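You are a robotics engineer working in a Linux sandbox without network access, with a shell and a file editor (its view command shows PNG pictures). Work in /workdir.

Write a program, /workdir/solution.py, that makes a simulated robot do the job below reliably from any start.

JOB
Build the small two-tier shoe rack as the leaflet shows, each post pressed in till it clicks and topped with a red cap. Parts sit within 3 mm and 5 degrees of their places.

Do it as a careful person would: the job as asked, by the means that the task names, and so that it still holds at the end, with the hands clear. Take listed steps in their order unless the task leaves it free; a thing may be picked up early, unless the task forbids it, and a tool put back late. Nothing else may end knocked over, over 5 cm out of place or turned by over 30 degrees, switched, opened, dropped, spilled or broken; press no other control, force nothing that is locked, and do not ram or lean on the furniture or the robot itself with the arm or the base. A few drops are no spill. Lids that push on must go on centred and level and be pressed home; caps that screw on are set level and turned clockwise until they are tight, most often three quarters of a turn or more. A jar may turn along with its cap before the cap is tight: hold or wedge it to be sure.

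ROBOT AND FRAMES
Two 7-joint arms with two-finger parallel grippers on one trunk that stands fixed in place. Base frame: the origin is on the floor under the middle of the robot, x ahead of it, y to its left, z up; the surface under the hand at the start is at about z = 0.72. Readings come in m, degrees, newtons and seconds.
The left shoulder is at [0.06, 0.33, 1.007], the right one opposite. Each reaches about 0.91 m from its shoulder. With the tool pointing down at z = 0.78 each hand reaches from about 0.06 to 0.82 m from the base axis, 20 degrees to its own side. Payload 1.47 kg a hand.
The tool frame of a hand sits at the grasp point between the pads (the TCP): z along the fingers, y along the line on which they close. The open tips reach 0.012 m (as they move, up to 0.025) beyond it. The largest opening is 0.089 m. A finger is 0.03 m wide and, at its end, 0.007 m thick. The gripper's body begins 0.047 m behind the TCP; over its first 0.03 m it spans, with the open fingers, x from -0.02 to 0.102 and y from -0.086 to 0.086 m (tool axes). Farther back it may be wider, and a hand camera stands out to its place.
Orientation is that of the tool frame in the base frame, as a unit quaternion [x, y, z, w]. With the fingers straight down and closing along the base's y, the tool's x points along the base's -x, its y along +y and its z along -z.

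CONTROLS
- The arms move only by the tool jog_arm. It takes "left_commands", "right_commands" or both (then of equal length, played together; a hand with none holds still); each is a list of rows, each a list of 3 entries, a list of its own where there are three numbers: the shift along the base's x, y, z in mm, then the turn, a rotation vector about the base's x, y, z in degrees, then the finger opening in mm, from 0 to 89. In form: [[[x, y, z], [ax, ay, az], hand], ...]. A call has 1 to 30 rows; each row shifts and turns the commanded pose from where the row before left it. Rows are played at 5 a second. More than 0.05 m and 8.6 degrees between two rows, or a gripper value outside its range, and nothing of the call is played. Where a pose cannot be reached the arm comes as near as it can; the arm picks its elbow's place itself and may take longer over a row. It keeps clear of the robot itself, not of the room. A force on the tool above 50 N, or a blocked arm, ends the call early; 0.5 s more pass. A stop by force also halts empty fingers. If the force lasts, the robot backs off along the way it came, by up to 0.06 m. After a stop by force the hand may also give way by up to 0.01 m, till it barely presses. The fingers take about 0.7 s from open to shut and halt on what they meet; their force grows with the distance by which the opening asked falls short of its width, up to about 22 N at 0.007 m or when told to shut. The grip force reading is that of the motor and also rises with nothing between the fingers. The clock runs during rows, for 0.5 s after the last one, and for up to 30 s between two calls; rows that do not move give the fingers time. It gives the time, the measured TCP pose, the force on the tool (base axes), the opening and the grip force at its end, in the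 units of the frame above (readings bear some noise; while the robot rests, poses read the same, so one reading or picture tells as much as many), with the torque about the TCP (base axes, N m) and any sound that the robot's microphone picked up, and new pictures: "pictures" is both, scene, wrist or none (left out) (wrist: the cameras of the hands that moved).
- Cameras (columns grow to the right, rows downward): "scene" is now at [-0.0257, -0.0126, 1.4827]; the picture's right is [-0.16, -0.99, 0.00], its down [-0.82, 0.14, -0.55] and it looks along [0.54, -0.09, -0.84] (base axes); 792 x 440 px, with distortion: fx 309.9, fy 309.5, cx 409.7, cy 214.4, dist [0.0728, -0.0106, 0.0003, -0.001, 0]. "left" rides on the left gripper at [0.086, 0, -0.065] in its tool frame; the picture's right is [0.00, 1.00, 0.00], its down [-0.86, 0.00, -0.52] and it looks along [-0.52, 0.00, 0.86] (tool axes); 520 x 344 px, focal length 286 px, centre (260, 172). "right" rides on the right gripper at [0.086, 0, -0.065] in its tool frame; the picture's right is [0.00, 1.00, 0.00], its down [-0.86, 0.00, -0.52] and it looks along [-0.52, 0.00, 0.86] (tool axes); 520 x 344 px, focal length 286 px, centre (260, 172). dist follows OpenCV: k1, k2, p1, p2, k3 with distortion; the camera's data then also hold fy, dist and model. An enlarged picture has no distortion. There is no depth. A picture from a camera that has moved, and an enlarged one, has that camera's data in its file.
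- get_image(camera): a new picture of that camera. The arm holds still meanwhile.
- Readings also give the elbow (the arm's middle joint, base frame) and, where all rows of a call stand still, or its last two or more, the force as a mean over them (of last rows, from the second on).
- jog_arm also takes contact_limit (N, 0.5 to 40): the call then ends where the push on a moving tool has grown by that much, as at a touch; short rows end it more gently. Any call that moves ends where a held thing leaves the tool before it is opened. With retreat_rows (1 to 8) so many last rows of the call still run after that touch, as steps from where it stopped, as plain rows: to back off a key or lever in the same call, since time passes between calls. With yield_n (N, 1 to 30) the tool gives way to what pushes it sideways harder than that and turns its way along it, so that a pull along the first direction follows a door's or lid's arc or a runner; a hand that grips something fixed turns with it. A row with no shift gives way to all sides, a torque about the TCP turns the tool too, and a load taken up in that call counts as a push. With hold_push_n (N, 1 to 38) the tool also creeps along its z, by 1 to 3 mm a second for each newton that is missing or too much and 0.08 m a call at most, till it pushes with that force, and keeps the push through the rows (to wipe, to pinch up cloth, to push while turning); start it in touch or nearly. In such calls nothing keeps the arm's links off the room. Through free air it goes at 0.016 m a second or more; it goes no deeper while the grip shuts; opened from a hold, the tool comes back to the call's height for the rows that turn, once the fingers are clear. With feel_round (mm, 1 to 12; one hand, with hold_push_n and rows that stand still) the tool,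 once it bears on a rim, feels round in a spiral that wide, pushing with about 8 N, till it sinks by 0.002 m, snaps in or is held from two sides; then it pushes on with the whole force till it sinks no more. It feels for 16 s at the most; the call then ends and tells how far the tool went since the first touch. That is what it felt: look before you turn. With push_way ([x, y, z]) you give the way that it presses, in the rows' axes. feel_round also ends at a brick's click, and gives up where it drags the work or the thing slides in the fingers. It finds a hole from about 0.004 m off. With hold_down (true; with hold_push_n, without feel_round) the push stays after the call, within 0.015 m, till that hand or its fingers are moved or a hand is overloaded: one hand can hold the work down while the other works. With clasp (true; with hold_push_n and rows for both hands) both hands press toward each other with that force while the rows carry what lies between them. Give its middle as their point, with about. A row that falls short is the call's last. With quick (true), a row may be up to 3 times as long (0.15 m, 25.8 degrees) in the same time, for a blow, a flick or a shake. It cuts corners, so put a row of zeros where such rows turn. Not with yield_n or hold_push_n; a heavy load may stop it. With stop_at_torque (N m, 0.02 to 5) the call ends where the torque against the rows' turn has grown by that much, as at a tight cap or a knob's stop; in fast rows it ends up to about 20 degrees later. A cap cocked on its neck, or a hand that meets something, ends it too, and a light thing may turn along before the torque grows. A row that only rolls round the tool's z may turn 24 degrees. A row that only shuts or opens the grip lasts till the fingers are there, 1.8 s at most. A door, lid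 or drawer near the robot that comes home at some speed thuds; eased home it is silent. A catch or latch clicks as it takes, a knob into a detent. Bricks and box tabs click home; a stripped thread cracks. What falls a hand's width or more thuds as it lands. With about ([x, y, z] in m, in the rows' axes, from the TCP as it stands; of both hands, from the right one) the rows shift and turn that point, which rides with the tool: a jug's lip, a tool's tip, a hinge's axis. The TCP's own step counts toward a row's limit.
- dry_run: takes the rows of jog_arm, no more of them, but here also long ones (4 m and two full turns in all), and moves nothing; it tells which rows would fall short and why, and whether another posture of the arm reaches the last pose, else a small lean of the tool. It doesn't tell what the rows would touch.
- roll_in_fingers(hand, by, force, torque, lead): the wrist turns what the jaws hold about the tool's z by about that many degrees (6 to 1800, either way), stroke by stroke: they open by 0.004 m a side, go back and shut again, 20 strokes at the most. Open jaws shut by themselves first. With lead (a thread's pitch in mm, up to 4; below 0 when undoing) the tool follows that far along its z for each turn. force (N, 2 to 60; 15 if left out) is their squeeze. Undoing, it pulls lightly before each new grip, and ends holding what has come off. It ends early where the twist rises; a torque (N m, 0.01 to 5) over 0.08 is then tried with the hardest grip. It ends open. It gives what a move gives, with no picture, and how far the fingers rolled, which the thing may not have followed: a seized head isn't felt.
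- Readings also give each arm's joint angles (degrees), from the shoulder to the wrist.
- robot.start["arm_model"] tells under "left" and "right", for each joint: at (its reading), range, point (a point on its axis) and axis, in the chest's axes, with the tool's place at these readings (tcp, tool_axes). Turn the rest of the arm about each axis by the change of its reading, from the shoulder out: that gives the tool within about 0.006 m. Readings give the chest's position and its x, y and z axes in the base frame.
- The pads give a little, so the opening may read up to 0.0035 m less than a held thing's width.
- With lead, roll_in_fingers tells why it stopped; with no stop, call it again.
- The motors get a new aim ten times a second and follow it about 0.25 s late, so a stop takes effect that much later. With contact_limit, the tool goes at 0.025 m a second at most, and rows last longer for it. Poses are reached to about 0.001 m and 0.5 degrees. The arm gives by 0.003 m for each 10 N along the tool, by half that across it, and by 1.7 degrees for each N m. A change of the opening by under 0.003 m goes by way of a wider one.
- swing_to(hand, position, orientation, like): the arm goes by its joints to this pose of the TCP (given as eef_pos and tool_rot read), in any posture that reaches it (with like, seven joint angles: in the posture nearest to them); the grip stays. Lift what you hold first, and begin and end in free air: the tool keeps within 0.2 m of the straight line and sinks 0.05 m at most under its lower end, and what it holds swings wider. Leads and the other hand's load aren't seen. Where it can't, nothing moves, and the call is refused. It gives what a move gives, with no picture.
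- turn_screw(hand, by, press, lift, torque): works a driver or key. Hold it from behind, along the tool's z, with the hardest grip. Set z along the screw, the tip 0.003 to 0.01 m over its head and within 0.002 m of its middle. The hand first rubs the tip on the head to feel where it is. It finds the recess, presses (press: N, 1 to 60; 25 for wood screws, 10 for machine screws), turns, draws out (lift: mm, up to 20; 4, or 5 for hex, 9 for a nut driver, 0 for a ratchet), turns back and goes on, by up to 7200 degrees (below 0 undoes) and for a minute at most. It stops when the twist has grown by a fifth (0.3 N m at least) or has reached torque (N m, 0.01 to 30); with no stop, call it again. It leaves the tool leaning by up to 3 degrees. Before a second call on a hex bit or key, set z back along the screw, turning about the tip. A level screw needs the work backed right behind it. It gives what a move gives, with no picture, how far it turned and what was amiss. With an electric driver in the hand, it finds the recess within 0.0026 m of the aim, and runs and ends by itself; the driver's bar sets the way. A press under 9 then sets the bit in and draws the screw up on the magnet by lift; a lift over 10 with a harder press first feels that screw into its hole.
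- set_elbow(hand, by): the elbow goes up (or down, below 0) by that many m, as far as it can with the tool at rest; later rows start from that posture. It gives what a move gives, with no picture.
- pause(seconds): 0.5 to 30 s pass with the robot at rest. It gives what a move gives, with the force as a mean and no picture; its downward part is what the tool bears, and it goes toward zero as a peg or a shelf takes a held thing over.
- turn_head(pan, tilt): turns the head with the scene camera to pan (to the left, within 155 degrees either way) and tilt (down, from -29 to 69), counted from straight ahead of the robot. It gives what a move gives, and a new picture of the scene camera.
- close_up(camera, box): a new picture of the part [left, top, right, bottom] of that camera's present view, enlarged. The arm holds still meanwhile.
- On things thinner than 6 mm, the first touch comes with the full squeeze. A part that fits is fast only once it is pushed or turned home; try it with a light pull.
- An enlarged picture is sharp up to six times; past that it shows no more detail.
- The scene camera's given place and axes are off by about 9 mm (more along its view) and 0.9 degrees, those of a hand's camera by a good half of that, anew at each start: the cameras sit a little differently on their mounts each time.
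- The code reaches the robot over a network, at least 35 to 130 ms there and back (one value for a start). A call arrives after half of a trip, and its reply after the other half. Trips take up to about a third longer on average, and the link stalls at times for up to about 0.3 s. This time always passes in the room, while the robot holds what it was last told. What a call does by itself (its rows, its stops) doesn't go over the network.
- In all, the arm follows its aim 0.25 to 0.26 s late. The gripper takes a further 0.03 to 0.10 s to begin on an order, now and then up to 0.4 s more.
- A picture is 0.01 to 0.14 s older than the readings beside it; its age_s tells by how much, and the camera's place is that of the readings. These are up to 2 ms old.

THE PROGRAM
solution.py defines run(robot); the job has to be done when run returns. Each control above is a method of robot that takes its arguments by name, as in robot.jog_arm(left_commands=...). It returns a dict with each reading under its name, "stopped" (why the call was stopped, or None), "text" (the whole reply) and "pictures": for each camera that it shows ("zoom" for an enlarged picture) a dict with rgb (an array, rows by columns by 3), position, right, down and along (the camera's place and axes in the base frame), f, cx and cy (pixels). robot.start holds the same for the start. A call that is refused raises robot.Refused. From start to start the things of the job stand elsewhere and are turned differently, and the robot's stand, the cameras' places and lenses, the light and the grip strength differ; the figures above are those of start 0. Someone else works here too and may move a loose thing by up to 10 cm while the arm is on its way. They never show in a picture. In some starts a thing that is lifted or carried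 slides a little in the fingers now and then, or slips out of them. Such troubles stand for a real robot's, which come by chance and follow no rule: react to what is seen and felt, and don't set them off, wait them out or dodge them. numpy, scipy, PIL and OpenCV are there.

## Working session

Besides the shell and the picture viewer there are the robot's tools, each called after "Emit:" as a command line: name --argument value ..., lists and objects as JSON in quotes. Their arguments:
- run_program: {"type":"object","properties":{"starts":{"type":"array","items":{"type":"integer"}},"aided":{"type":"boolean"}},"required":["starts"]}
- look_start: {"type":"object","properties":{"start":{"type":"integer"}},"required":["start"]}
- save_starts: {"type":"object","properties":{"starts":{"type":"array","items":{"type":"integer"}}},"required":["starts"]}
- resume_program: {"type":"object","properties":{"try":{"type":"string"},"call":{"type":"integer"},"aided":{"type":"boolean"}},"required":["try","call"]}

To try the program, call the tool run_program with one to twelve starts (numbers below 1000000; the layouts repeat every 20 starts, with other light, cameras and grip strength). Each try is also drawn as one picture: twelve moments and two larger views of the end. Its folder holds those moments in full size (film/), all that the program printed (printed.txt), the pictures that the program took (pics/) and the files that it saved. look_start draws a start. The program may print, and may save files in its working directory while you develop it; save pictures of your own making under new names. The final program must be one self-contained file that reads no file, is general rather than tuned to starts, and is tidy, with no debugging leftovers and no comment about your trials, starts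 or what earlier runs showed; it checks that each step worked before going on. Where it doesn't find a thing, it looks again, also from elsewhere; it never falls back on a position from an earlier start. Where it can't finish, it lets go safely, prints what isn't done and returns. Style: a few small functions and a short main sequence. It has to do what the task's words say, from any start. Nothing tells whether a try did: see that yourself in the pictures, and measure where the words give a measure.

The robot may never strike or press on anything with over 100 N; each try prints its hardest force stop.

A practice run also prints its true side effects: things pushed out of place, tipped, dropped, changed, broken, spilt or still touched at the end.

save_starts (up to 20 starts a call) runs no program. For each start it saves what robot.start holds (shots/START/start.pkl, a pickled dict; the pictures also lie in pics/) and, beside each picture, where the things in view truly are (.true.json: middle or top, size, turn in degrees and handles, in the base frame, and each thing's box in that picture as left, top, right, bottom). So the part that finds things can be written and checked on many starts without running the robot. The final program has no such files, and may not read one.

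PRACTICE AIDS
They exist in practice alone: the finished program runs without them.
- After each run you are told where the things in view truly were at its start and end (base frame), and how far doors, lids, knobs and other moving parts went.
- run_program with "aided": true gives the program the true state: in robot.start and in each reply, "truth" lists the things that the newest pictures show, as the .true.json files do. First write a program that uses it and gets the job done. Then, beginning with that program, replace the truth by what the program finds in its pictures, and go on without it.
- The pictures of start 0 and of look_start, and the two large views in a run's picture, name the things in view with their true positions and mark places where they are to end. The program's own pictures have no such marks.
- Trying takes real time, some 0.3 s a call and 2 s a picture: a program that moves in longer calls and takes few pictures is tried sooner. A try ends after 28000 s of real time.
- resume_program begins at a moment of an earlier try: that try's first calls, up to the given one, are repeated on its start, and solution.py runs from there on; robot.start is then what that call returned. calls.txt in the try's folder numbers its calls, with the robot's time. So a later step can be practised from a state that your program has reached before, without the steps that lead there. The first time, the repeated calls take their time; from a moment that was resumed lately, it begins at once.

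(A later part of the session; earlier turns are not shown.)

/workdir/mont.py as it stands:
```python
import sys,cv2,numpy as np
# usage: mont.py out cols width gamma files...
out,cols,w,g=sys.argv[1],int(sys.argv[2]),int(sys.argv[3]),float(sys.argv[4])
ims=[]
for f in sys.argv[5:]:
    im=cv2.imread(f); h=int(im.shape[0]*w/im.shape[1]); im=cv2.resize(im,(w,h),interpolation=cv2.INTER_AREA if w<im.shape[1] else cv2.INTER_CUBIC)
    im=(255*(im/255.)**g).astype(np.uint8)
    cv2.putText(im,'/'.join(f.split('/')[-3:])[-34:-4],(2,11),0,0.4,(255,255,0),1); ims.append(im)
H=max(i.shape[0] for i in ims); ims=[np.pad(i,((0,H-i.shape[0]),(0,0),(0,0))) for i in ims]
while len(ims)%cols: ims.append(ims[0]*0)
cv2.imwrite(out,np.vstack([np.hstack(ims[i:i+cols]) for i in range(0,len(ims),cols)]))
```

Emit:
run_program --starts '[130,131,132,133,134,135,136,137,138,139,140,141]' --aided false

```text
start 130: the program ran to its end; ended at 783 s after 542 calls; force stops 0; side effects: none; picture: runs/039_start130/film.png
truly, at the start (base frame, m): notched rail middle [0.41, -0.19, 0.742], turned -90.0 degrees; notched rail middle [0.353, -0.254, 0.742], turned -100.0 degrees; steel rod middle [0.39, 0.236, 0.747], turned 0.0 degrees; steel rod middle [0.39, 0.286, 0.747], turned 0.0 degrees; steel rod middle [0.39, 0.336, 0.747], turned 0.0 degrees; steel rod middle [0.39, 0.386, 0.747], turned 0.0 degrees; red end cap middle [0.391, 0.452, 0.742], turned -49.0 degrees; red end cap middle [0.245, -0.066, 0.742], turned -109.0 degrees; red end cap middle [0.308, 0.2, 0.742], turned 80.0 degrees; red end cap middle [0.229, 0.132, 0.742], turned -49.0 degrees; round post middle [0.29, -0.325, 0.813], turned -90.0 degrees; round post middle [0.36, -0.325, 0.813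], turned -90.0 degrees; round post middle [0.43, -0.325, 0.813], turned -90.0 degrees; round post middle [0.5, -0.325, 0.813], turned -90.0 degrees; lower tier middle [0.42, 0.02, 0.752], turned -90.0 degrees; leaflet middle [0.699, -0.05, 0.853], turned -81.0 degrees
truly, at the end (base frame, m): notched rail middle [0.42, -0.12, 0.894], turned 90.0 degrees; notched rail middle [0.419, 0.16, 0.894], turned -90.0 degrees; steel rod middle [0.354, 0.019, 0.898], turned -90.0 degrees; steel rod middle [0.486, 0.02, 0.897], turned -90.0 degrees; steel rod middle [0.441, 0.019, 0.897], turned -90.0 degrees; steel rod middle [0.398, 0.019, 0.897], turned -90.0 degrees; red end cap middle [0.524, 0.16, 0.917], turned -68.0 degrees; red end cap middle [0.525, -0.12, 0.917], turned 146.0 degrees; red end cap middle [0.315, -0.121, 0.917], turned -25.0 degrees; red end cap middle [0.315, 0.16, 0.917], turned -42.0 degrees; round post middle [0.314, 0.16, 0.838], turned -14.0 degrees; round post middle [0.315, -0.12, 0.838], turned -89.0 degrees; round post middle [0.524, 0.16, 0.838], turned 45.0 degrees; round post middle [0.525, -0.12, 0.838], turned -60.0 degrees; yellow duster middle [0.535, -0.548, 0.74], its own corners [[0.58, -0.452, 0.73], [0.55, -0.538, 0.72], [0.507, -0.64, 0.729], [0.526, -0.658, 0.747]], 19% lying open
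Trying again: a rail has moved.
The shoe rack is built.

start 131: the program ran to its end; ended at 793 s after 537 calls; force stops 0; side effects: none; picture: runs/039_start131/film.png
truly, at the start (base frame, m): notched rail middle [0.41, -0.19, 0.742], turned -90.0 degrees; notched rail middle [0.474, -0.241, 0.742], turned -91.0 degrees; steel rod middle [0.39, 0.236, 0.747], turned 0.0 degrees; steel rod middle [0.39, 0.286, 0.747], turned 0.0 degrees; steel rod middle [0.39, 0.336, 0.747], turned 0.0 degrees; steel rod middle [0.39, 0.386, 0.747], turned 0.0 degrees; red end cap middle [0.258, 0.067, 0.742], turned 104.0 degrees; red end cap middle [0.248, 0.179, 0.742], turned 24.0 degrees; red end cap middle [0.228, 0.12, 0.742], turned -168.0 degrees; red end cap middle [0.237, -0.198, 0.742], turned 144.0 degrees; round post middle [0.29, -0.325, 0.813], turned -90.0 degrees; round post middle [0.36, -0.325, 0.813], turned -90.0 degrees; round post middle [0.43, -0.325, 0.813], turned -90.0 degrees; round post middle [0.5, -0.325, 0.813], turned -90.0 degrees; lower tier middle [0.42, 0.02, 0.752], turned -90.0 degrees; shoe rack work board middle [0.39, 0.02, 0.734], turned -90.0 degrees
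truly, at the end (base frame, m): notched rail middle [0.416, -0.12, 0.894], turned 89.0 degrees; notched rail middle [0.42, 0.16, 0.894], turned -91.0 degrees; steel rod middle [0.353, 0.021, 0.897], turned -91.0 degrees; steel rod middle [0.484, 0.019, 0.898], turned -91.0 degrees; steel rod middle [0.44, 0.021, 0.898], turned -91.0 degrees; steel rod middle [0.396, 0.021, 0.898], turned -91.0 degrees; red end cap middle [0.525, 0.159, 0.917], turned 179.0 degrees; red end cap middle [0.311, -0.118, 0.917], turned -100.0 degrees; red end cap middle [0.315, 0.162, 0.917], turned -108.0 degrees; red end cap middle [0.521, -0.121, 0.917], turned 160.0 degrees; round post middle [0.315, 0.162, 0.838], turned -62.0 degrees; round post middle [0.311, -0.118, 0.838], turned -106.0 degrees; round post middle [0.525, 0.159, 0.838], turned 43.0 degrees; round post middle [0.521, -0.121, 0.838], turned -121.0 degrees; yellow duster middle [0.535, -0.548, 0.74], its own corners [[0.58, -0.452, 0.73], [0.55, -0.538, 0.72], [0.507, -0.64, 0.729], [0.526, -0.658, 0.747]], 19% lying open
The shoe rack is built.

start 132: the program ran to its end; ended at 764 s after 497 calls; force stops 0; side effects: none; picture: runs/039_start132/film.png
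truly, at the start (base frame, m): notched rail middle [0.41, -0.19, 0.742], turned -90.0 degrees; notched rail middle [0.41, -0.255, 0.742], turned 90.0 degrees; steel rod middle [0.39, 0.236, 0.747], turned 0.0 degrees; steel rod middle [0.39, 0.286, 0.747], turned 0.0 degrees; steel rod middle [0.39, 0.336, 0.747], turned 0.0 degrees; steel rod middle [0.39, 0.386, 0.747], turned 0.0 degrees; red end cap middle [0.242, -0.125, 0.742], turned 27.0 degrees; red end cap middle [0.237, 0.025, 0.742], turned -14.0 degrees; red end cap middle [0.227, -0.209, 0.742], turned 111.0 degrees; red end cap middle [0.224, -0.022, 0.742], turned -10.0 degrees; round post middle [0.29, -0.325, 0.813], turned -90.0 degrees; round post middle [0.36, -0.325, 0.813], turned -90.0 degrees; round post middle [0.43, -0.325, 0.813], turned -90.0 degrees; round post middle [0.5, -0.325, 0.813], turned -90.0 degrees; lower tier middle [0.42, 0.02, 0.752], turned -90.0 degrees; shoe rack work board middle [0.39, 0.02, 0.734], turned -90.0 degrees
truly, at the end (base frame, m): notched rail middle [0.419, 0.162, 0.894], turned -90.0 degrees; notched rail middle [0.422, -0.118, 0.894], turned 90.0 degrees; steel rod middle [0.355, 0.02, 0.898], turned -90.0 degrees; steel rod middle [0.487, 0.022, 0.897], turned -89.0 degrees; steel rod middle [0.442, 0.021, 0.898], turned -90.0 degrees; steel rod middle [0.399, 0.022, 0.898], turned -90.0 degrees; red end cap middle [0.317, -0.119, 0.917], turned 147.0 degrees; red end cap middle [0.525, 0.163, 0.917], turned 62.0 degrees; red end cap middle [0.527, -0.118, 0.917], turned 105.0 degrees; red end cap middle [0.315, 0.161, 0.917], turned 66.0 degrees; round post middle [0.315, 0.161, 0.838], turned -74.0 degrees; round post middle [0.316, -0.119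, 0.838], turned -14.0 degrees; round post middle [0.525, 0.162, 0.838], turned -134.0 degrees; round post middle [0.526, -0.118, 0.838], turned -29.0 degrees; yellow duster middle [0.535, -0.548, 0.74], its own corners [[0.58, -0.452, 0.73], [0.55, -0.538, 0.72], [0.507, -0.64, 0.729], [0.526, -0.658, 0.747]], 19% lying open
The shoe rack is built.

start 133: the program ran to its end; ended at 750 s after 505 calls; force stops 0; side effects: none; picture: runs/039_start133/film.png
truly, at the start (base frame, m): notched rail middle [0.61, -0.19, 0.742], turned -90.0 degrees; notched rail middle [0.543, -0.395, 0.742], turned -76.0 degrees; steel rod middle [0.59, 0.236, 0.747], turned 0.0 degrees; steel rod middle [0.59, 0.286, 0.747], turned 0.0 degrees; steel rod middle [0.59, 0.336, 0.747], turned 0.0 degrees; steel rod middle [0.59, 0.386, 0.747], turned 0.0 degrees; red end cap middle [0.473, 0.062, 0.742], turned -132.0 degrees; red end cap middle [0.429, -0.179, 0.742], turned -115.0 degrees; red end cap middle [0.436, 0.015, 0.742], turned -27.0 degrees; red end cap middle [0.445, -0.086, 0.742], turned 46.0 degrees; round post middle [0.49, -0.325, 0.813], turned -90.0 degrees; round post middle [0.56, -0.325, 0.813], turned -90.0 degrees; round post middle [0.63, -0.325, 0.813], turned -90.0 degrees; round post middle [0.7, -0.325, 0.813], turned -90.0 degrees; lower tier middle [0.62, 0.02, 0.752], turned -90.0 degrees; shoe rack work board middle [0.59, 0.02, 0.734], turned -90.0 degrees
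truly, at the end (base frame, m): notched rail middle [0.621, -0.12, 0.894], turned 90.0 degrees; notched rail middle [0.62, 0.16, 0.894], turned -90.0 degrees; steel rod middle [0.555, 0.02, 0.897], turned -90.0 degrees; steel rod middle [0.686, 0.02, 0.898], turned -90.0 degrees; steel rod middle [0.642, 0.02, 0.898], turned -90.0 degrees; steel rod middle [0.598, 0.019, 0.898], turned -90.0 degrees; red end cap middle [0.515, 0.16, 0.917], turned -42.0 degrees; red end cap middle [0.515, -0.12, 0.917], turned -115.0 degrees; red end cap middle [0.725, 0.16, 0.917], turned -21.0 degrees; red end cap middle [0.726, -0.12, 0.917], turned 31.0 degrees; round post middle [0.725, 0.16, 0.838], turned -45.0 degrees; round post middle [0.515, 0.16, 0.838], turned -30.0 degrees; round post middle [0.515, -0.12, 0.838], turned -37.0 degrees; round post middle [0.725, -0.12, 0.838], turned -74.0 degrees
The shoe rack is built.

start 134: the program ran to its end; ended at 764 s after 507 calls; force stops 0; side effects: none; picture: runs/039_start134/film.png
truly, at the start (base frame, m): notched rail middle [0.51, -0.19, 0.742], turned -90.0 degrees; notched rail middle [0.629, -0.248, 0.742], turned 95.0 degrees; steel rod middle [0.49, 0.236, 0.747], turned 0.0 degrees; steel rod middle [0.49, 0.286, 0.747], turned 0.0 degrees; steel rod middle [0.49, 0.336, 0.747], turned 0.0 degrees; steel rod middle [0.49, 0.386, 0.747], turned 0.0 degrees; red end cap middle [0.61, 0.198, 0.742], turned 179.0 degrees; red end cap middle [0.328, 0.058, 0.742], turned 144.0 degrees; red end cap middle [0.329, -0.256, 0.742], turned -90.0 degrees; red end cap middle [0.355, 0.177, 0.742], turned 61.0 degrees; round post middle [0.39, -0.325, 0.813], turned -90.0 degrees; round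 post middle [0.46, -0.325, 0.813], turned -90.0 degrees; round post middle [0.53, -0.325, 0.813], turned -90.0 degrees; round post middle [0.6, -0.325, 0.813], turned -90.0 degrees; lower tier middle [0.52, 0.02, 0.752], turned -90.0 degrees; shoe rack work board middle [0.49, 0.02, 0.734], turned -90.0 degrees
truly, at the end (base frame, m): notched rail middle [0.52, 0.16, 0.894], turned -90.0 degrees; notched rail middle [0.522, -0.121, 0.894], turned 90.0 degrees; steel rod middle [0.455, 0.019, 0.897], turned -90.0 degrees; steel rod middle [0.587, 0.02, 0.898], turned -90.0 degrees; steel rod middle [0.542, 0.019, 0.897], turned -90.0 degrees; steel rod middle [0.499, 0.019, 0.898], turned -90.0 degrees; red end cap middle [0.416, -0.121, 0.917], turned 88.0 degrees; red end cap middle [0.625, 0.16, 0.917], turned -170.0 degrees; red end cap middle [0.415, 0.159, 0.917], turned -104.0 degrees; red end cap middle [0.627, -0.119, 0.917], turned 16.0 degrees; round post middle [0.625, 0.16, 0.838], turned -45.0 degrees; round post middle [0.415, 0.159, 0.838], turned -59.0 degrees; round post middle [0.417, -0.121, 0.838], turned -90.0 degrees; round post middle [0.627, -0.12, 0.838], turned -60.0 degrees
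The shoe rack is built.

start 135: the program ran to its end; ended at 719 s after 503 calls; force stops 0; side effects: none; picture: runs/039_start135/film.png
truly, at the start (base frame, m): notched rail middle [0.46, -0.09, 0.742], turned -90.0 degrees; notched rail middle [0.46, -0.155, 0.742], turned 90.0 degrees; steel rod middle [0.44, 0.336, 0.747], turned 0.0 degrees; steel rod middle [0.44, 0.386, 0.747], turned 0.0 degrees; steel rod middle [0.44, 0.436, 0.747], turned 0.0 degrees; steel rod middle [0.44, 0.486, 0.747], turned 0.0 degrees; red end cap middle [0.288, 0.295, 0.742], turned -60.0 degrees; red end cap middle [0.282, 0.2, 0.742], turned 0.0 degrees; red end cap middle [0.346, 0.303, 0.742], turned -95.0 degrees; red end cap middle [0.28, -0.155, 0.742], turned -102.0 degrees; round post middle [0.34, -0.225, 0.813], turned -90.0 degrees; round post middle [0.41, -0.225, 0.813], turned -90.0 degrees; round post middle [0.48, -0.225, 0.813], turned -90.0 degrees; round post middle [0.55, -0.225, 0.813], turned -90.0 degrees; lower tier middle [0.47, 0.12, 0.752], turned -90.0 degrees; shoe rack work board middle [0.44, 0.12, 0.734], turned -90.0 degrees
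truly, at the end (base frame, m): notched rail middle [0.471, 0.259, 0.894], turned -90.0 degrees; notched rail middle [0.471, -0.021, 0.894], turned 90.0 degrees; steel rod middle [0.405, 0.119, 0.897], turned -90.0 degrees; steel rod middle [0.537, 0.12, 0.898], turned -90.0 degrees; steel rod middle [0.493, 0.119, 0.898], turned -90.0 degrees; steel rod middle [0.449, 0.119, 0.897], turned -90.0 degrees; red end cap middle [0.576, -0.02, 0.917], turned 0.0 degrees; red end cap middle [0.576, 0.26, 0.917], turned 45.0 degrees; red end cap middle [0.366, -0.021, 0.917], turned -169.0 degrees; red end cap middle [0.366, 0.259, 0.917], turned -43.0 degrees; round post middle [0.366, 0.26, 0.838], turned -75.0 degrees; round post middle [0.576, 0.26, 0.838], turned -90.0 degrees; round post middle [0.366, -0.02, 0.838], turned -90.0 degrees; round post middle [0.576, -0.02, 0.838], turned -120.0 degrees
The shoe rack is built.

start 136: the program ran to its end; ended at 754 s after 517 calls; force stops 0; side effects: none; picture: runs/039_start136/film.png
truly, at the start (base frame, m): notched rail middle [0.51, -0.14, 0.742], turned -90.0 degrees; notched rail middle [0.51, -0.205, 0.742], turned 90.0 degrees; steel rod middle [0.49, 0.286, 0.747], turned 0.0 degrees; steel rod middle [0.49, 0.336, 0.747], turned 0.0 degrees; steel rod middle [0.49, 0.386, 0.747], turned 0.0 degrees; steel rod middle [0.49, 0.436, 0.747], turned 0.0 degrees; red end cap middle [0.353, 0.149, 0.742], turned -176.0 degrees; red end cap middle [0.356, 0.008, 0.742], turned 105.0 degrees; red end cap middle [0.335, 0.053, 0.742], turned 54.0 degrees; red end cap middle [0.36, -0.176, 0.742], turned 131.0 degrees; round post middle [0.39, -0.275, 0.813], turned -90.0 degrees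; round post middle [0.46, -0.275, 0.813], turned -90.0 degrees; round post middle [0.53, -0.275, 0.813], turned -90.0 degrees; round post middle [0.6, -0.275, 0.813], turned -90.0 degrees; lower tier middle [0.52, 0.07, 0.752], turned -90.0 degrees; shoe rack work board middle [0.49, 0.07, 0.734], turned -90.0 degrees
truly, at the end (base frame, m): notched rail middle [0.519, 0.21, 0.894], turned -90.0 degrees; notched rail middle [0.52, -0.07, 0.894], turned 90.0 degrees; steel rod middle [0.453, 0.069, 0.898], turned -90.0 degrees; steel rod middle [0.585, 0.07, 0.898], turned -90.0 degrees; steel rod middle [0.542, 0.07, 0.898], turned -90.0 degrees; steel rod middle [0.498, 0.07, 0.898], turned -90.0 degrees; red end cap middle [0.414, 0.209, 0.917], turned -12.0 degrees; red end cap middle [0.415, -0.071, 0.917], turned 45.0 degrees; red end cap middle [0.624, 0.21, 0.917], turned 100.0 degrees; red end cap middle [0.625, -0.07, 0.917], turned 102.0 degrees; round post middle [0.624, 0.21, 0.838], turned -44.0 degrees; round post middle [0.414, 0.209, 0.838], turned -45.0 degrees; round post middle [0.415, -0.071, 0.838], turned -89.0 degrees; round post middle [0.625, -0.07, 0.838], turned -90.0 degrees
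The shoe rack is built.

start 137: the program ran to its end; ended at 772 s after 512 calls; force stops 0; side effects: none; picture: runs/039_start137/film.png
truly, at the start (base frame, m): notched rail middle [0.51, -0.19, 0.742], turned -90.0 degrees; notched rail middle [0.633, -0.259, 0.742], turned 83.0 degrees; steel rod middle [0.49, 0.236, 0.747], turned 0.0 degrees; steel rod middle [0.49, 0.286, 0.747], turned 0.0 degrees; steel rod middle [0.49, 0.336, 0.747], turned 0.0 degrees; steel rod middle [0.49, 0.386, 0.747], turned 0.0 degrees; red end cap middle [0.363, -0.134, 0.742], turned 41.0 degrees; red end cap middle [0.356, -0.039, 0.742], turned 145.0 degrees; red end cap middle [0.369, 0.098, 0.742], turned 15.0 degrees; red end cap middle [0.336, -0.223, 0.742], turned -79.0 degrees; round post middle [0.39, -0.325, 0.813], turned -90.0 degrees; round post middle [0.46, -0.325, 0.813], turned -90.0 degrees; round post middle [0.53, -0.325, 0.813], turned -90.0 degrees; round post middle [0.6, -0.325, 0.813], turned -90.0 degrees; lower tier middle [0.52, 0.02, 0.752], turned -90.0 degrees; shoe rack work board middle [0.49, 0.02, 0.734], turned -90.0 degrees
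truly, at the end (base frame, m): notched rail middle [0.521, 0.161, 0.894], turned -91.0 degrees; notched rail middle [0.518, -0.119, 0.894], turned 90.0 degrees; steel rod middle [0.454, 0.021, 0.898], turned -91.0 degrees; steel rod middle [0.586, 0.021, 0.898], turned -91.0 degrees; steel rod middle [0.542, 0.021, 0.898], turned -91.0 degrees; steel rod middle [0.498, 0.021, 0.898], turned -91.0 degrees; red end cap middle [0.413, -0.118, 0.917], turned -140.0 degrees; red end cap middle [0.626, 0.16, 0.917], turned -126.0 degrees; red end cap middle [0.416, 0.161, 0.917], turned 103.0 degrees; red end cap middle [0.624, -0.12, 0.917], turned -95.0 degrees; round post middle [0.626, 0.16, 0.838], turned -46.0 degrees; round post middle [0.416, 0.162, 0.838], turned -15.0 degrees; round post middle [0.414, -0.118, 0.838], turned -61.0 degrees; round post middle [0.624, -0.12, 0.838], turned -106.0 degrees
The shoe rack is built.

start 138: the program ran to its end; ended at 741 s after 510 calls; force stops 0; side effects: none; picture: runs/039_start138/film.png
truly, at the start (base frame, m): notched rail middle [0.51, -0.19, 0.742], turned -90.0 degrees; notched rail middle [0.667, -0.278, 0.741], turned -85.0 degrees; steel rod middle [0.49, 0.236, 0.747], turned 0.0 degrees; steel rod middle [0.49, 0.286, 0.747], turned 0.0 degrees; steel rod middle [0.49, 0.336, 0.747], turned 0.0 degrees; steel rod middle [0.49, 0.386, 0.747], turned 0.0 degrees; red end cap middle [0.519, 0.201, 0.742], turned 99.0 degrees; red end cap middle [0.338, 0.203, 0.742], turned -83.0 degrees; red end cap middle [0.342, -0.327, 0.742], turned 62.0 degrees; red end cap middle [0.351, -0.038, 0.742], turned -77.0 degrees; round post middle [0.39, -0.325, 0.813], turned -90.0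 degrees; round post middle [0.46, -0.325, 0.813], turned -90.0 degrees; round post middle [0.53, -0.325, 0.813], turned -90.0 degrees; round post middle [0.6, -0.325, 0.813], turned -90.0 degrees; lower tier middle [0.52, 0.02, 0.752], turned -90.0 degrees; shoe rack work board middle [0.49, 0.02, 0.734], turned -90.0 degrees
truly, at the end (base frame, m): notched rail middle [0.522, 0.162, 0.894], turned -90.0 degrees; notched rail middle [0.521, -0.118, 0.894], turned 90.0 degrees; steel rod middle [0.455, 0.022, 0.897], turned -90.0 degrees; steel rod middle [0.588, 0.021, 0.898], turned -90.0 degrees; steel rod middle [0.544, 0.021, 0.898], turned -90.0 degrees; steel rod middle [0.5, 0.022, 0.898], turned -90.0 degrees; red end cap middle [0.626, -0.119, 0.917], turned 85.0 degrees; red end cap middle [0.417, 0.162, 0.917], turned 157.0 degrees; red end cap middle [0.416, -0.118, 0.917], turned 63.0 degrees; red end cap middle [0.627, 0.161, 0.917], turned 13.0 degrees; round post middle [0.627, 0.161, 0.838], turned -45.0 degrees; round post middle [0.417, 0.162, 0.838], turned -74.0 degrees; round post middle [0.416, -0.118, 0.838], turned -75.0 degrees; round post middle [0.626, -0.119, 0.838], turned -30.0 degrees
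The shoe rack is built.

start 139: the program ran to its end; ended at 771 s after 516 calls; force stops 0; side effects: none; picture: runs/039_start139/film.png
truly, at the start (base frame, m): notched rail middle [0.461, -0.199, 0.742], turned 93.0 degrees; notched rail middle [0.399, -0.333, 0.742], turned -85.0 degrees; steel rod middle [0.44, 0.286, 0.747], turned 0.0 degrees; steel rod middle [0.44, 0.336, 0.747], turned 0.0 degrees; steel rod middle [0.44, 0.386, 0.747], turned 0.0 degrees; steel rod middle [0.44, 0.436, 0.747], turned 0.0 degrees; red end cap middle [0.274, 0.19, 0.742], turned -7.0 degrees; red end cap middle [0.301, 0.09, 0.742], turned -166.0 degrees; red end cap middle [0.281, -0.06, 0.742], turned 10.0 degrees; red end cap middle [0.294, -0.19, 0.742], turned -169.0 degrees; round post middle [0.34, -0.275, 0.813], turned -90.0 degrees; round post middle [0.41, -0.275, 0.813], turned -90.0 degrees; round post middle [0.48, -0.275, 0.813], turned -90.0 degrees; round post middle [0.55, -0.275, 0.813], turned -90.0 degrees; lower tier middle [0.47, 0.07, 0.752], turned -90.0 degrees; shoe rack work board middle [0.44, 0.07, 0.734], turned -90.0 degrees
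truly, at the end (base frame, m): notched rail middle [0.47, 0.21, 0.894], turned -90.0 degrees; notched rail middle [0.47, -0.07, 0.894], turned 90.0 degrees; steel rod middle [0.405, 0.07, 0.898], turned -90.0 degrees; steel rod middle [0.536, 0.071, 0.898], turned -90.0 degrees; steel rod middle [0.492, 0.071, 0.898], turned -90.0 degrees; steel rod middle [0.448, 0.07, 0.898], turned -90.0 degrees; red end cap middle [0.365, 0.21, 0.917], turned 129.0 degrees; red end cap middle [0.575, 0.21, 0.917], turned -106.0 degrees; red end cap middle [0.365, -0.069, 0.917], turned -126.0 degrees; red end cap middle [0.575, -0.07, 0.917], turned 161.0 degrees; round post middle [0.575, 0.21, 0.838], turned -45.0 degrees; round post middle [0.365, 0.21, 0.838], turned -60.0 degrees; round post middle [0.365, -0.07, 0.838], turned -30.0 degrees; round post middle [0.575, -0.07, 0.838], turned -105.0 degrees
The shoe rack is built.

start 140: the program ran to its end; ended at 735 s after 511 calls; force stops 0; side effects: none; picture: runs/039_start140/film.png
truly, at the start (base frame, m): notched rail middle [0.382, -0.469, 0.742], turned 85.0 degrees; notched rail middle [0.514, -0.332, 0.742], turned 92.0 degrees; steel rod middle [0.44, 0.186, 0.747], turned 0.0 degrees; steel rod middle [0.44, 0.236, 0.747], turned 0.0 degrees; steel rod middle [0.44, 0.286, 0.747], turned 0.0 degrees; steel rod middle [0.44, 0.336, 0.747], turned 0.0 degrees; red end cap middle [0.275, -0.033, 0.742], turned -86.0 degrees; red end cap middle [0.304, 0.107, 0.742], turned -153.0 degrees; red end cap middle [0.314, -0.11, 0.742], turned -21.0 degrees; red end cap middle [0.298, -0.249, 0.742], turned -161.0 degrees; round post middle [0.34, -0.375, 0.813], turned -90.0 degrees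; round post middle [0.41, -0.375, 0.813], turned -90.0 degrees; round post middle [0.48, -0.375, 0.813], turned -90.0 degrees; round post middle [0.55, -0.375, 0.813], turned -90.0 degrees; yellow duster middle [0.585, -0.598, 0.74], its own corners [[0.63, -0.502, 0.73], [0.6, -0.588, 0.72], [0.557, -0.69, 0.729], [0.576, -0.708, 0.747]], 19% lying open; lower tier middle [0.47, -0.03, 0.752], turned -90.0 degrees
truly, at the end (base frame, m): notched rail middle [0.471, 0.11, 0.894], turned -90.0 degrees; notched rail middle [0.472, -0.17, 0.894], turned 90.0 degrees; steel rod middle [0.405, -0.031, 0.897], turned -90.0 degrees; steel rod middle [0.538, -0.03, 0.898], turned -90.0 degrees; steel rod middle [0.494, -0.03, 0.898], turned -90.0 degrees; steel rod middle [0.45, -0.031, 0.898], turned -90.0 degrees; red end cap middle [0.576, 0.111, 0.917], turned -25.0 degrees; red end cap middle [0.367, -0.17, 0.917], turned 72.0 degrees; red end cap middle [0.577, -0.169, 0.917], turned -157.0 degrees; red end cap middle [0.366, 0.11, 0.917], turned -176.0 degrees; round post middle [0.366, 0.11, 0.838], turned -15.0 degrees; round post middle [0.367, -0.17, 0.838], turned -89.0 degrees; round post middle [0.576, 0.111, 0.838], turned -55.0 degrees; round post middle [0.577, -0.169, 0.838], turned -44.0 degrees
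Trying again: a rail shows no notches.
The shoe rack is built.

start 141: the program ran to its end; ended at 785 s after 532 calls; force stops 0; side effects: none; picture: runs/039_start141/film.png
truly, at the start (base frame, m): notched rail middle [0.396, -0.093, 0.742], turned 81.0 degrees; notched rail middle [0.46, -0.155, 0.742], turned 90.0 degrees; steel rod middle [0.44, 0.336, 0.747], turned 0.0 degrees; steel rod middle [0.44, 0.386, 0.747], turned 0.0 degrees; steel rod middle [0.44, 0.436, 0.747], turned 0.0 degrees; steel rod middle [0.44, 0.486, 0.747], turned 0.0 degrees; red end cap middle [0.292, 0.244, 0.742], turned 38.0 degrees; red end cap middle [0.29, 0.303, 0.742], turned -3.0 degrees; red end cap middle [0.291, 0.101, 0.742], turned 103.0 degrees; red end cap middle [0.387, -0.278, 0.742], turned 56.0 degrees; round post middle [0.34, -0.225, 0.813], turned -90.0 degrees; round post middle [0.41, -0.225, 0.813], turned -90.0 degrees; round post middle [0.48, -0.225, 0.813], turned -90.0 degrees; round post middle [0.55, -0.225, 0.813], turned -90.0 degrees; lower tier middle [0.47, 0.12, 0.752], turned -90.0 degrees; shoe rack work board middle [0.44, 0.12, 0.734], turned -90.0 degrees
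truly, at the end (base frame, m): notched rail middle [0.47, 0.259, 0.894], turned -90.0 degrees; notched rail middle [0.469, -0.021, 0.894], turned 90.0 degrees; steel rod middle [0.404, 0.119, 0.898], turned -90.0 degrees; steel rod middle [0.536, 0.119, 0.898], turned -90.0 degrees; steel rod middle [0.492, 0.118, 0.898], turned -90.0 degrees; steel rod middle [0.447, 0.119, 0.898], turned -90.0 degrees; red end cap middle [0.365, 0.259, 0.917], turned 170.0 degrees; red end cap middle [0.364, -0.02, 0.917], turned -124.0 degrees; red end cap middle [0.575, 0.258, 0.917], turned 148.0 degrees; red end cap middle [0.574, -0.022, 0.917], turned -18.0 degrees; round post middle [0.365, 0.259, 0.838], turned -75.0 degrees; round post middle [0.575, 0.259, 0.838], turned -75.0 degrees; round post middle [0.364, -0.021, 0.838], turned -91.0 degrees
Trying again: a cap has moved.
The shoe rack is built.
```

```bash
cd /workdir && ls runs/039_start130 runs/039_start130/film && cat res.py | head -60; cmp solution.py final_039.py && echo same
```

```text
runs/039_start130:
calls.txt
film
film.png
pics
printed.txt
solution.py

runs/039_start130/film:
00_0s.png
01_31s.png
02_56s.png
03_100s.png
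04_147s.png
05_187s.png
06_265s.png
07_329s.png
08_456s.png
09_629s.png
10_700s.png
11_783s.png
"""Resume helper: resumed(robot,'011_start9',293,fn) runs fn(builder) from just after that call."""
import sys,pickle,wrap,rack,cv2
from wrap import *
def resumed(robot,name,n,fn,state_n=None):
    d='/workdir/runs/'+name; C=pickle.load(open(d+'/calls.pkl','rb'))
    def reply(i):
        r=dict(C[i][2]); r['pictures']={k:dict(v,rgb=cv2.imread(f'{d}/v/{i:03d}_{k}.jpg')[...,::-1].copy()) for k,v in (r.get('pictures') or {}).items()}
        return r
    def main(p):
        now=p.start; p.start=reply(0); b=Builder(p); wrap.N[0]=n
        for i in range(1,n+1):
            b.rig.readings.update(C[i][2])
            if C[i][0]=='turn_head': b.rig.pictures.update(reply(i)['pictures'])
        b.rig.readings.update({k:v for k,v in now.items() if k!='pictures'})
        restore(b,C[state_n or n+1][3]); wrap.CALLS[:]=C[:n+1]
        fn(b)
    wrap.run(robot,main)
same
```

View /workdir/runs/039_start141/film.png

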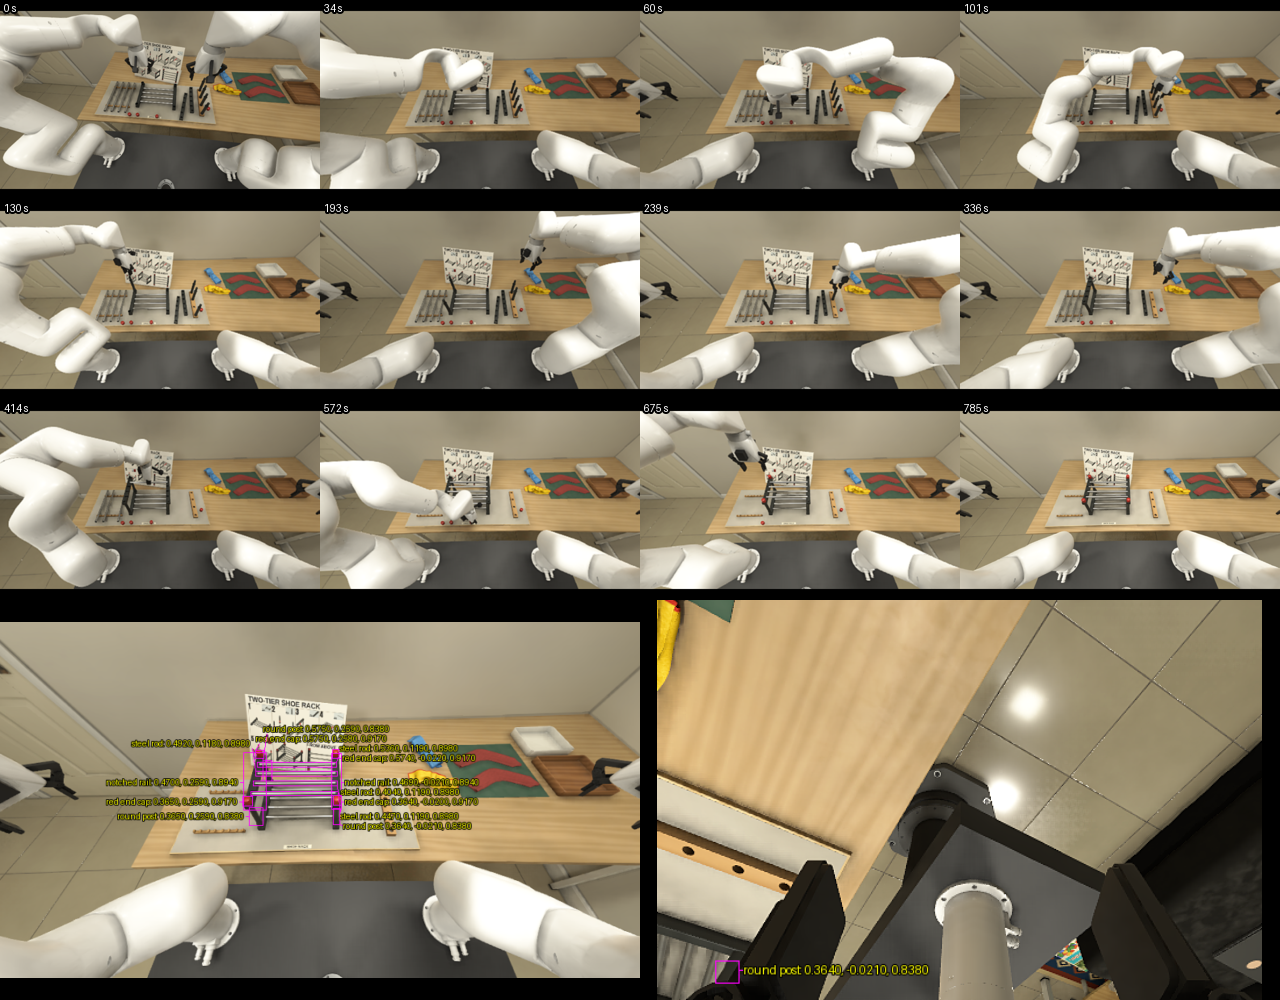

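```bash
cd /workdir && cat > meas39.py <<'E'
import numpy as np
from itertools import product
# start: tier xy, rails (x,y,z,yaw), rods (x,y,z,yaw), caps, posts -- in mm, as reported at the end
D={
130:((420,20),[(420,-120,894,90),(419,160,894,-90)],[(354,19,898,-90),(486,20,897,-90),(441,19,897,-90),(398,19,897,-90)],[(524,160),(525,-120),(315,-121),(315,160)],[(314,160),(315,-120),(524,160),(525,-120)]),
131:((420,20),[(416,-120,894,89),(420,160,894,-91)],[(353,21,897,-91),(484,19,898,-91),(440,21,898,-91),(396,21,898,-91)],[(525,159),(311,-118),(315,162),(521,-121)],[(315,162),(311,-118),(525,159),(521,-121)]),
132:((420,20),[(419,162,894,-90),(422,-118,894,90)],[(355,20,898,-90),(487,22,897,-89),(442,21,898,-90),(399,22,898,-90)],[(317,-119),(525,163),(527,-118),(315,161)],[(315,161),(316,-119),(525,162),(526,-118)]),
133:((620,20),[(621,-120,894,90),(620,160,894,-90)],[(555,20,897,-90),(686,20,898,-90),(642,20,898,-90),(598,19,898,-90)],[(515,160),(515,-120),(725,160),(726,-120)],[(725,160),(515,160),(515,-120),(725,-120)]),
134:((520,20),[(520,160,894,-90),(522,-121,894,90)],[(455,19,897,-90),(587,20,898,-90),(542,19,897,-90),(499,19,898,-90)],[(416,-121),(625,160),(415,159),(627,-119)],[(625,160),(415,159),(417,-121),(627,-120)]),
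135:((470,120),[(471,259,894,-90),(471,-21,894,90)],[(405,119,897,-90),(537,120,898,-90),(493,119,898,-90),(449,119,897,-90)],[(576,-20),(576,260),(366,-21),(366,259)],[(366,260),(576,260),(366,-20),(576,-20)]),
136:((520,70),[(519,210,894,-90),(520,-70,894,90)],[(453,69,898,-90),(585,70,898,-90),(542,70,898,-90),(498,70,898,-90)],[(414,209),(415,-71),(624,210),(625,-70)],[(624,210),(414,209),(415,-71),(625,-70)]),
137:((520,20),[(521,161,894,-91),(518,-119,894,90)],[(454,21,898,-91),(586,21,898,-91),(542,21,898,-91),(498,21,898,-91)],[(413,-118),(626,160),(416,161),(624,-120)],[(626,160),(416,162),(414,-118),(624,-120)]),
138:((520,20),[(522,162,894,-90),(521,-118,894,90)],[(455,22,897,-90),(588,21,898,-90),(544,21,898,-90),(500,22,898,-90)],[(626,-119),(417,162),(416,-118),(627,161)],[(627,161),(417,162),(416,-118),(626,-119)]),
139:((470,70),[(470,210,894,-90),(470,-70,894,90)],[(405,70,898,-90),(536,71,898,-90),(492,71,898,-90),(448,70,898,-90)],[(365,210),(575,210),(365,-69),(575,-70)],[(575,210),(365,210),(365,-70),(575,-70)]),
140:((470,-30),[(471,110,894,-90),(472,-170,894,90)],[(405,-31,897,-90),(538,-30,898,-90),(494,-30,898,-90),(450,-31,898,-90)],[(576,111),(367,-170),(577,-169),(366,110)],[(366,110),(367,-170),(576,111),(577,-169)]),
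141:((470,120),[(470,259,894,-90),(469,-21,894,90)],[(404,119,898,-90),(536,119,898,-90),(492,118,898,-90),(447,119,898,-90)],[(365,259),(364,-20),(575,258),(574,-22)],[(365,259),(575,259),(364,-21)]),
}
C=np.array(list(product((105,-105),(140,-140))))
for s,(t,rails,rods,caps,posts) in D.items():
    P=np.array(posts,float); Q=np.array([C[np.linalg.norm(C+t-p,axis=1).argmin()] for p in P])
    a,b=(Q-Q.mean(0))@[1,1j],(P-P.mean(0))@[1,1j]; r=(b*a.conj()).sum(); r/=abs(r)
    o=P.mean(0)@[1,1j]-r*(Q.mean(0)@[1,1j])
    def dev(ps,seats): return max(min(abs(complex(*p[:2])-o-r*complex(*q)) for q in seats) for p in ps)
    yaw=np.degrees(np.angle(r))
    print(s,'rack slid %.1f mm, %.1f deg'%(abs(o-complex(*t)),yaw),'| mm: posts %.1f rails %.1f rods %.1f caps %.1f'%(dev(posts,C),dev(rails,[(0,140),(0,-140)]),dev(rods,[(x,0) for x in(66,22,-22,-66)]),dev(caps,C)),'| deg %.1f'%max(abs(abs(p[3]-yaw)-90) for p in rails+rods))
E
python3 meas39.py; for s in 130 131 132 133 134 135 136 137 138 139 140 141; do echo -n "$s: "; cat runs/039_start$s/printed.txt | tr '\n' ' '; echo -n " | snaps/thuds: "; grep -ci "snap\|click" runs/039_start$s/calls.txt | tr '\n' ' '; grep -ci "thud" runs/039_start$s/calls.txt; done; head -5 runs/039_start130/calls.txt | cut -c1-200
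python3 mont.py m.jpg 4 480 1 $(for s in 130 131 132 133 134 135 136 137 138 139 140 141; do ls runs/039_start$s/film/11_*; done)
```

```text
130 rack slid 0.5 mm, 0.1 deg | mm: posts 0.3 rails 0.2 rods 1.2 caps 0.9 | deg 0.1
131 rack slid 2.1 mm, -0.8 deg | mm: posts 0.0 rails 0.5 rods 1.1 caps 0.0 | deg 0.2
132 rack slid 1.6 mm, 0.2 deg | mm: posts 0.1 rails 1.1 rods 1.3 caps 1.1 | deg 0.8
133 rack slid 0.0 mm, 0.0 deg | mm: posts 0.0 rails 1.0 rods 1.0 caps 1.0 | deg 0.0
134 rack slid 1.1 mm, 0.4 deg | mm: posts 0.2 rails 0.5 rods 1.2 caps 0.9 | deg 0.4
135 rack slid 1.0 mm, 0.0 deg | mm: posts 0.0 rails 1.0 rods 1.0 caps 1.0 | deg 0.0
136 rack slid 0.7 mm, 0.2 deg | mm: posts 0.1 rails 0.5 rods 0.8 caps 0.1 | deg 0.2
137 rack slid 1.0 mm, -0.5 deg | mm: posts 0.2 rails 0.9 rods 0.5 caps 0.9 | deg 0.5
138 rack slid 2.1 mm, -0.2 deg | mm: posts 0.1 rails 0.5 rods 0.6 caps 0.1 | deg 0.2
139 rack slid 0.0 mm, 0.0 deg | mm: posts 0.0 rails 0.0 rods 1.0 caps 1.0 | deg 0.0
140 rack slid 1.6 mm, 0.2 deg | mm: posts 0.1 rails 0.5 rods 1.5 caps 0.1 | deg 0.2
141 rack slid 1.2 mm, -0.1 deg | mm: posts 0.3 rails 0.3 rods 1.0 caps 0.9 | deg 0.1
130: Trying again: a rail has moved. The shoe rack is built.  | snaps/thuds: 0 0
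131: The shoe rack is built.  | snaps/thuds: 0 0
132: The shoe rack is built.  | snaps/thuds: 0 0
133: The shoe rack is built.  | snaps/thuds: 0 0
134: The shoe rack is built.  | snaps/thuds: 0 0
135: The shoe rack is built.  | snaps/thuds: 0 0
136: The shoe rack is built.  | snaps/thuds: 0 0
137: The shoe rack is built.  | snaps/thuds: 0 0
138: The shoe rack is built.  | snaps/thuds: 0 0
139: The shoe rack is built.  | snaps/thuds: 0 0
140: Trying again: a rail shows no notches. The shoe rack is built.  | snaps/thuds: 0 0
141: Trying again: a cap has moved. The shoe rack is built.  | snaps/thuds: 0 0
1 0.8 s jog_arm
2 5.1 s swing_to
3 7.0 s jog_arm
4 11.0 s swing_to
5 12.2 s turn_head
```

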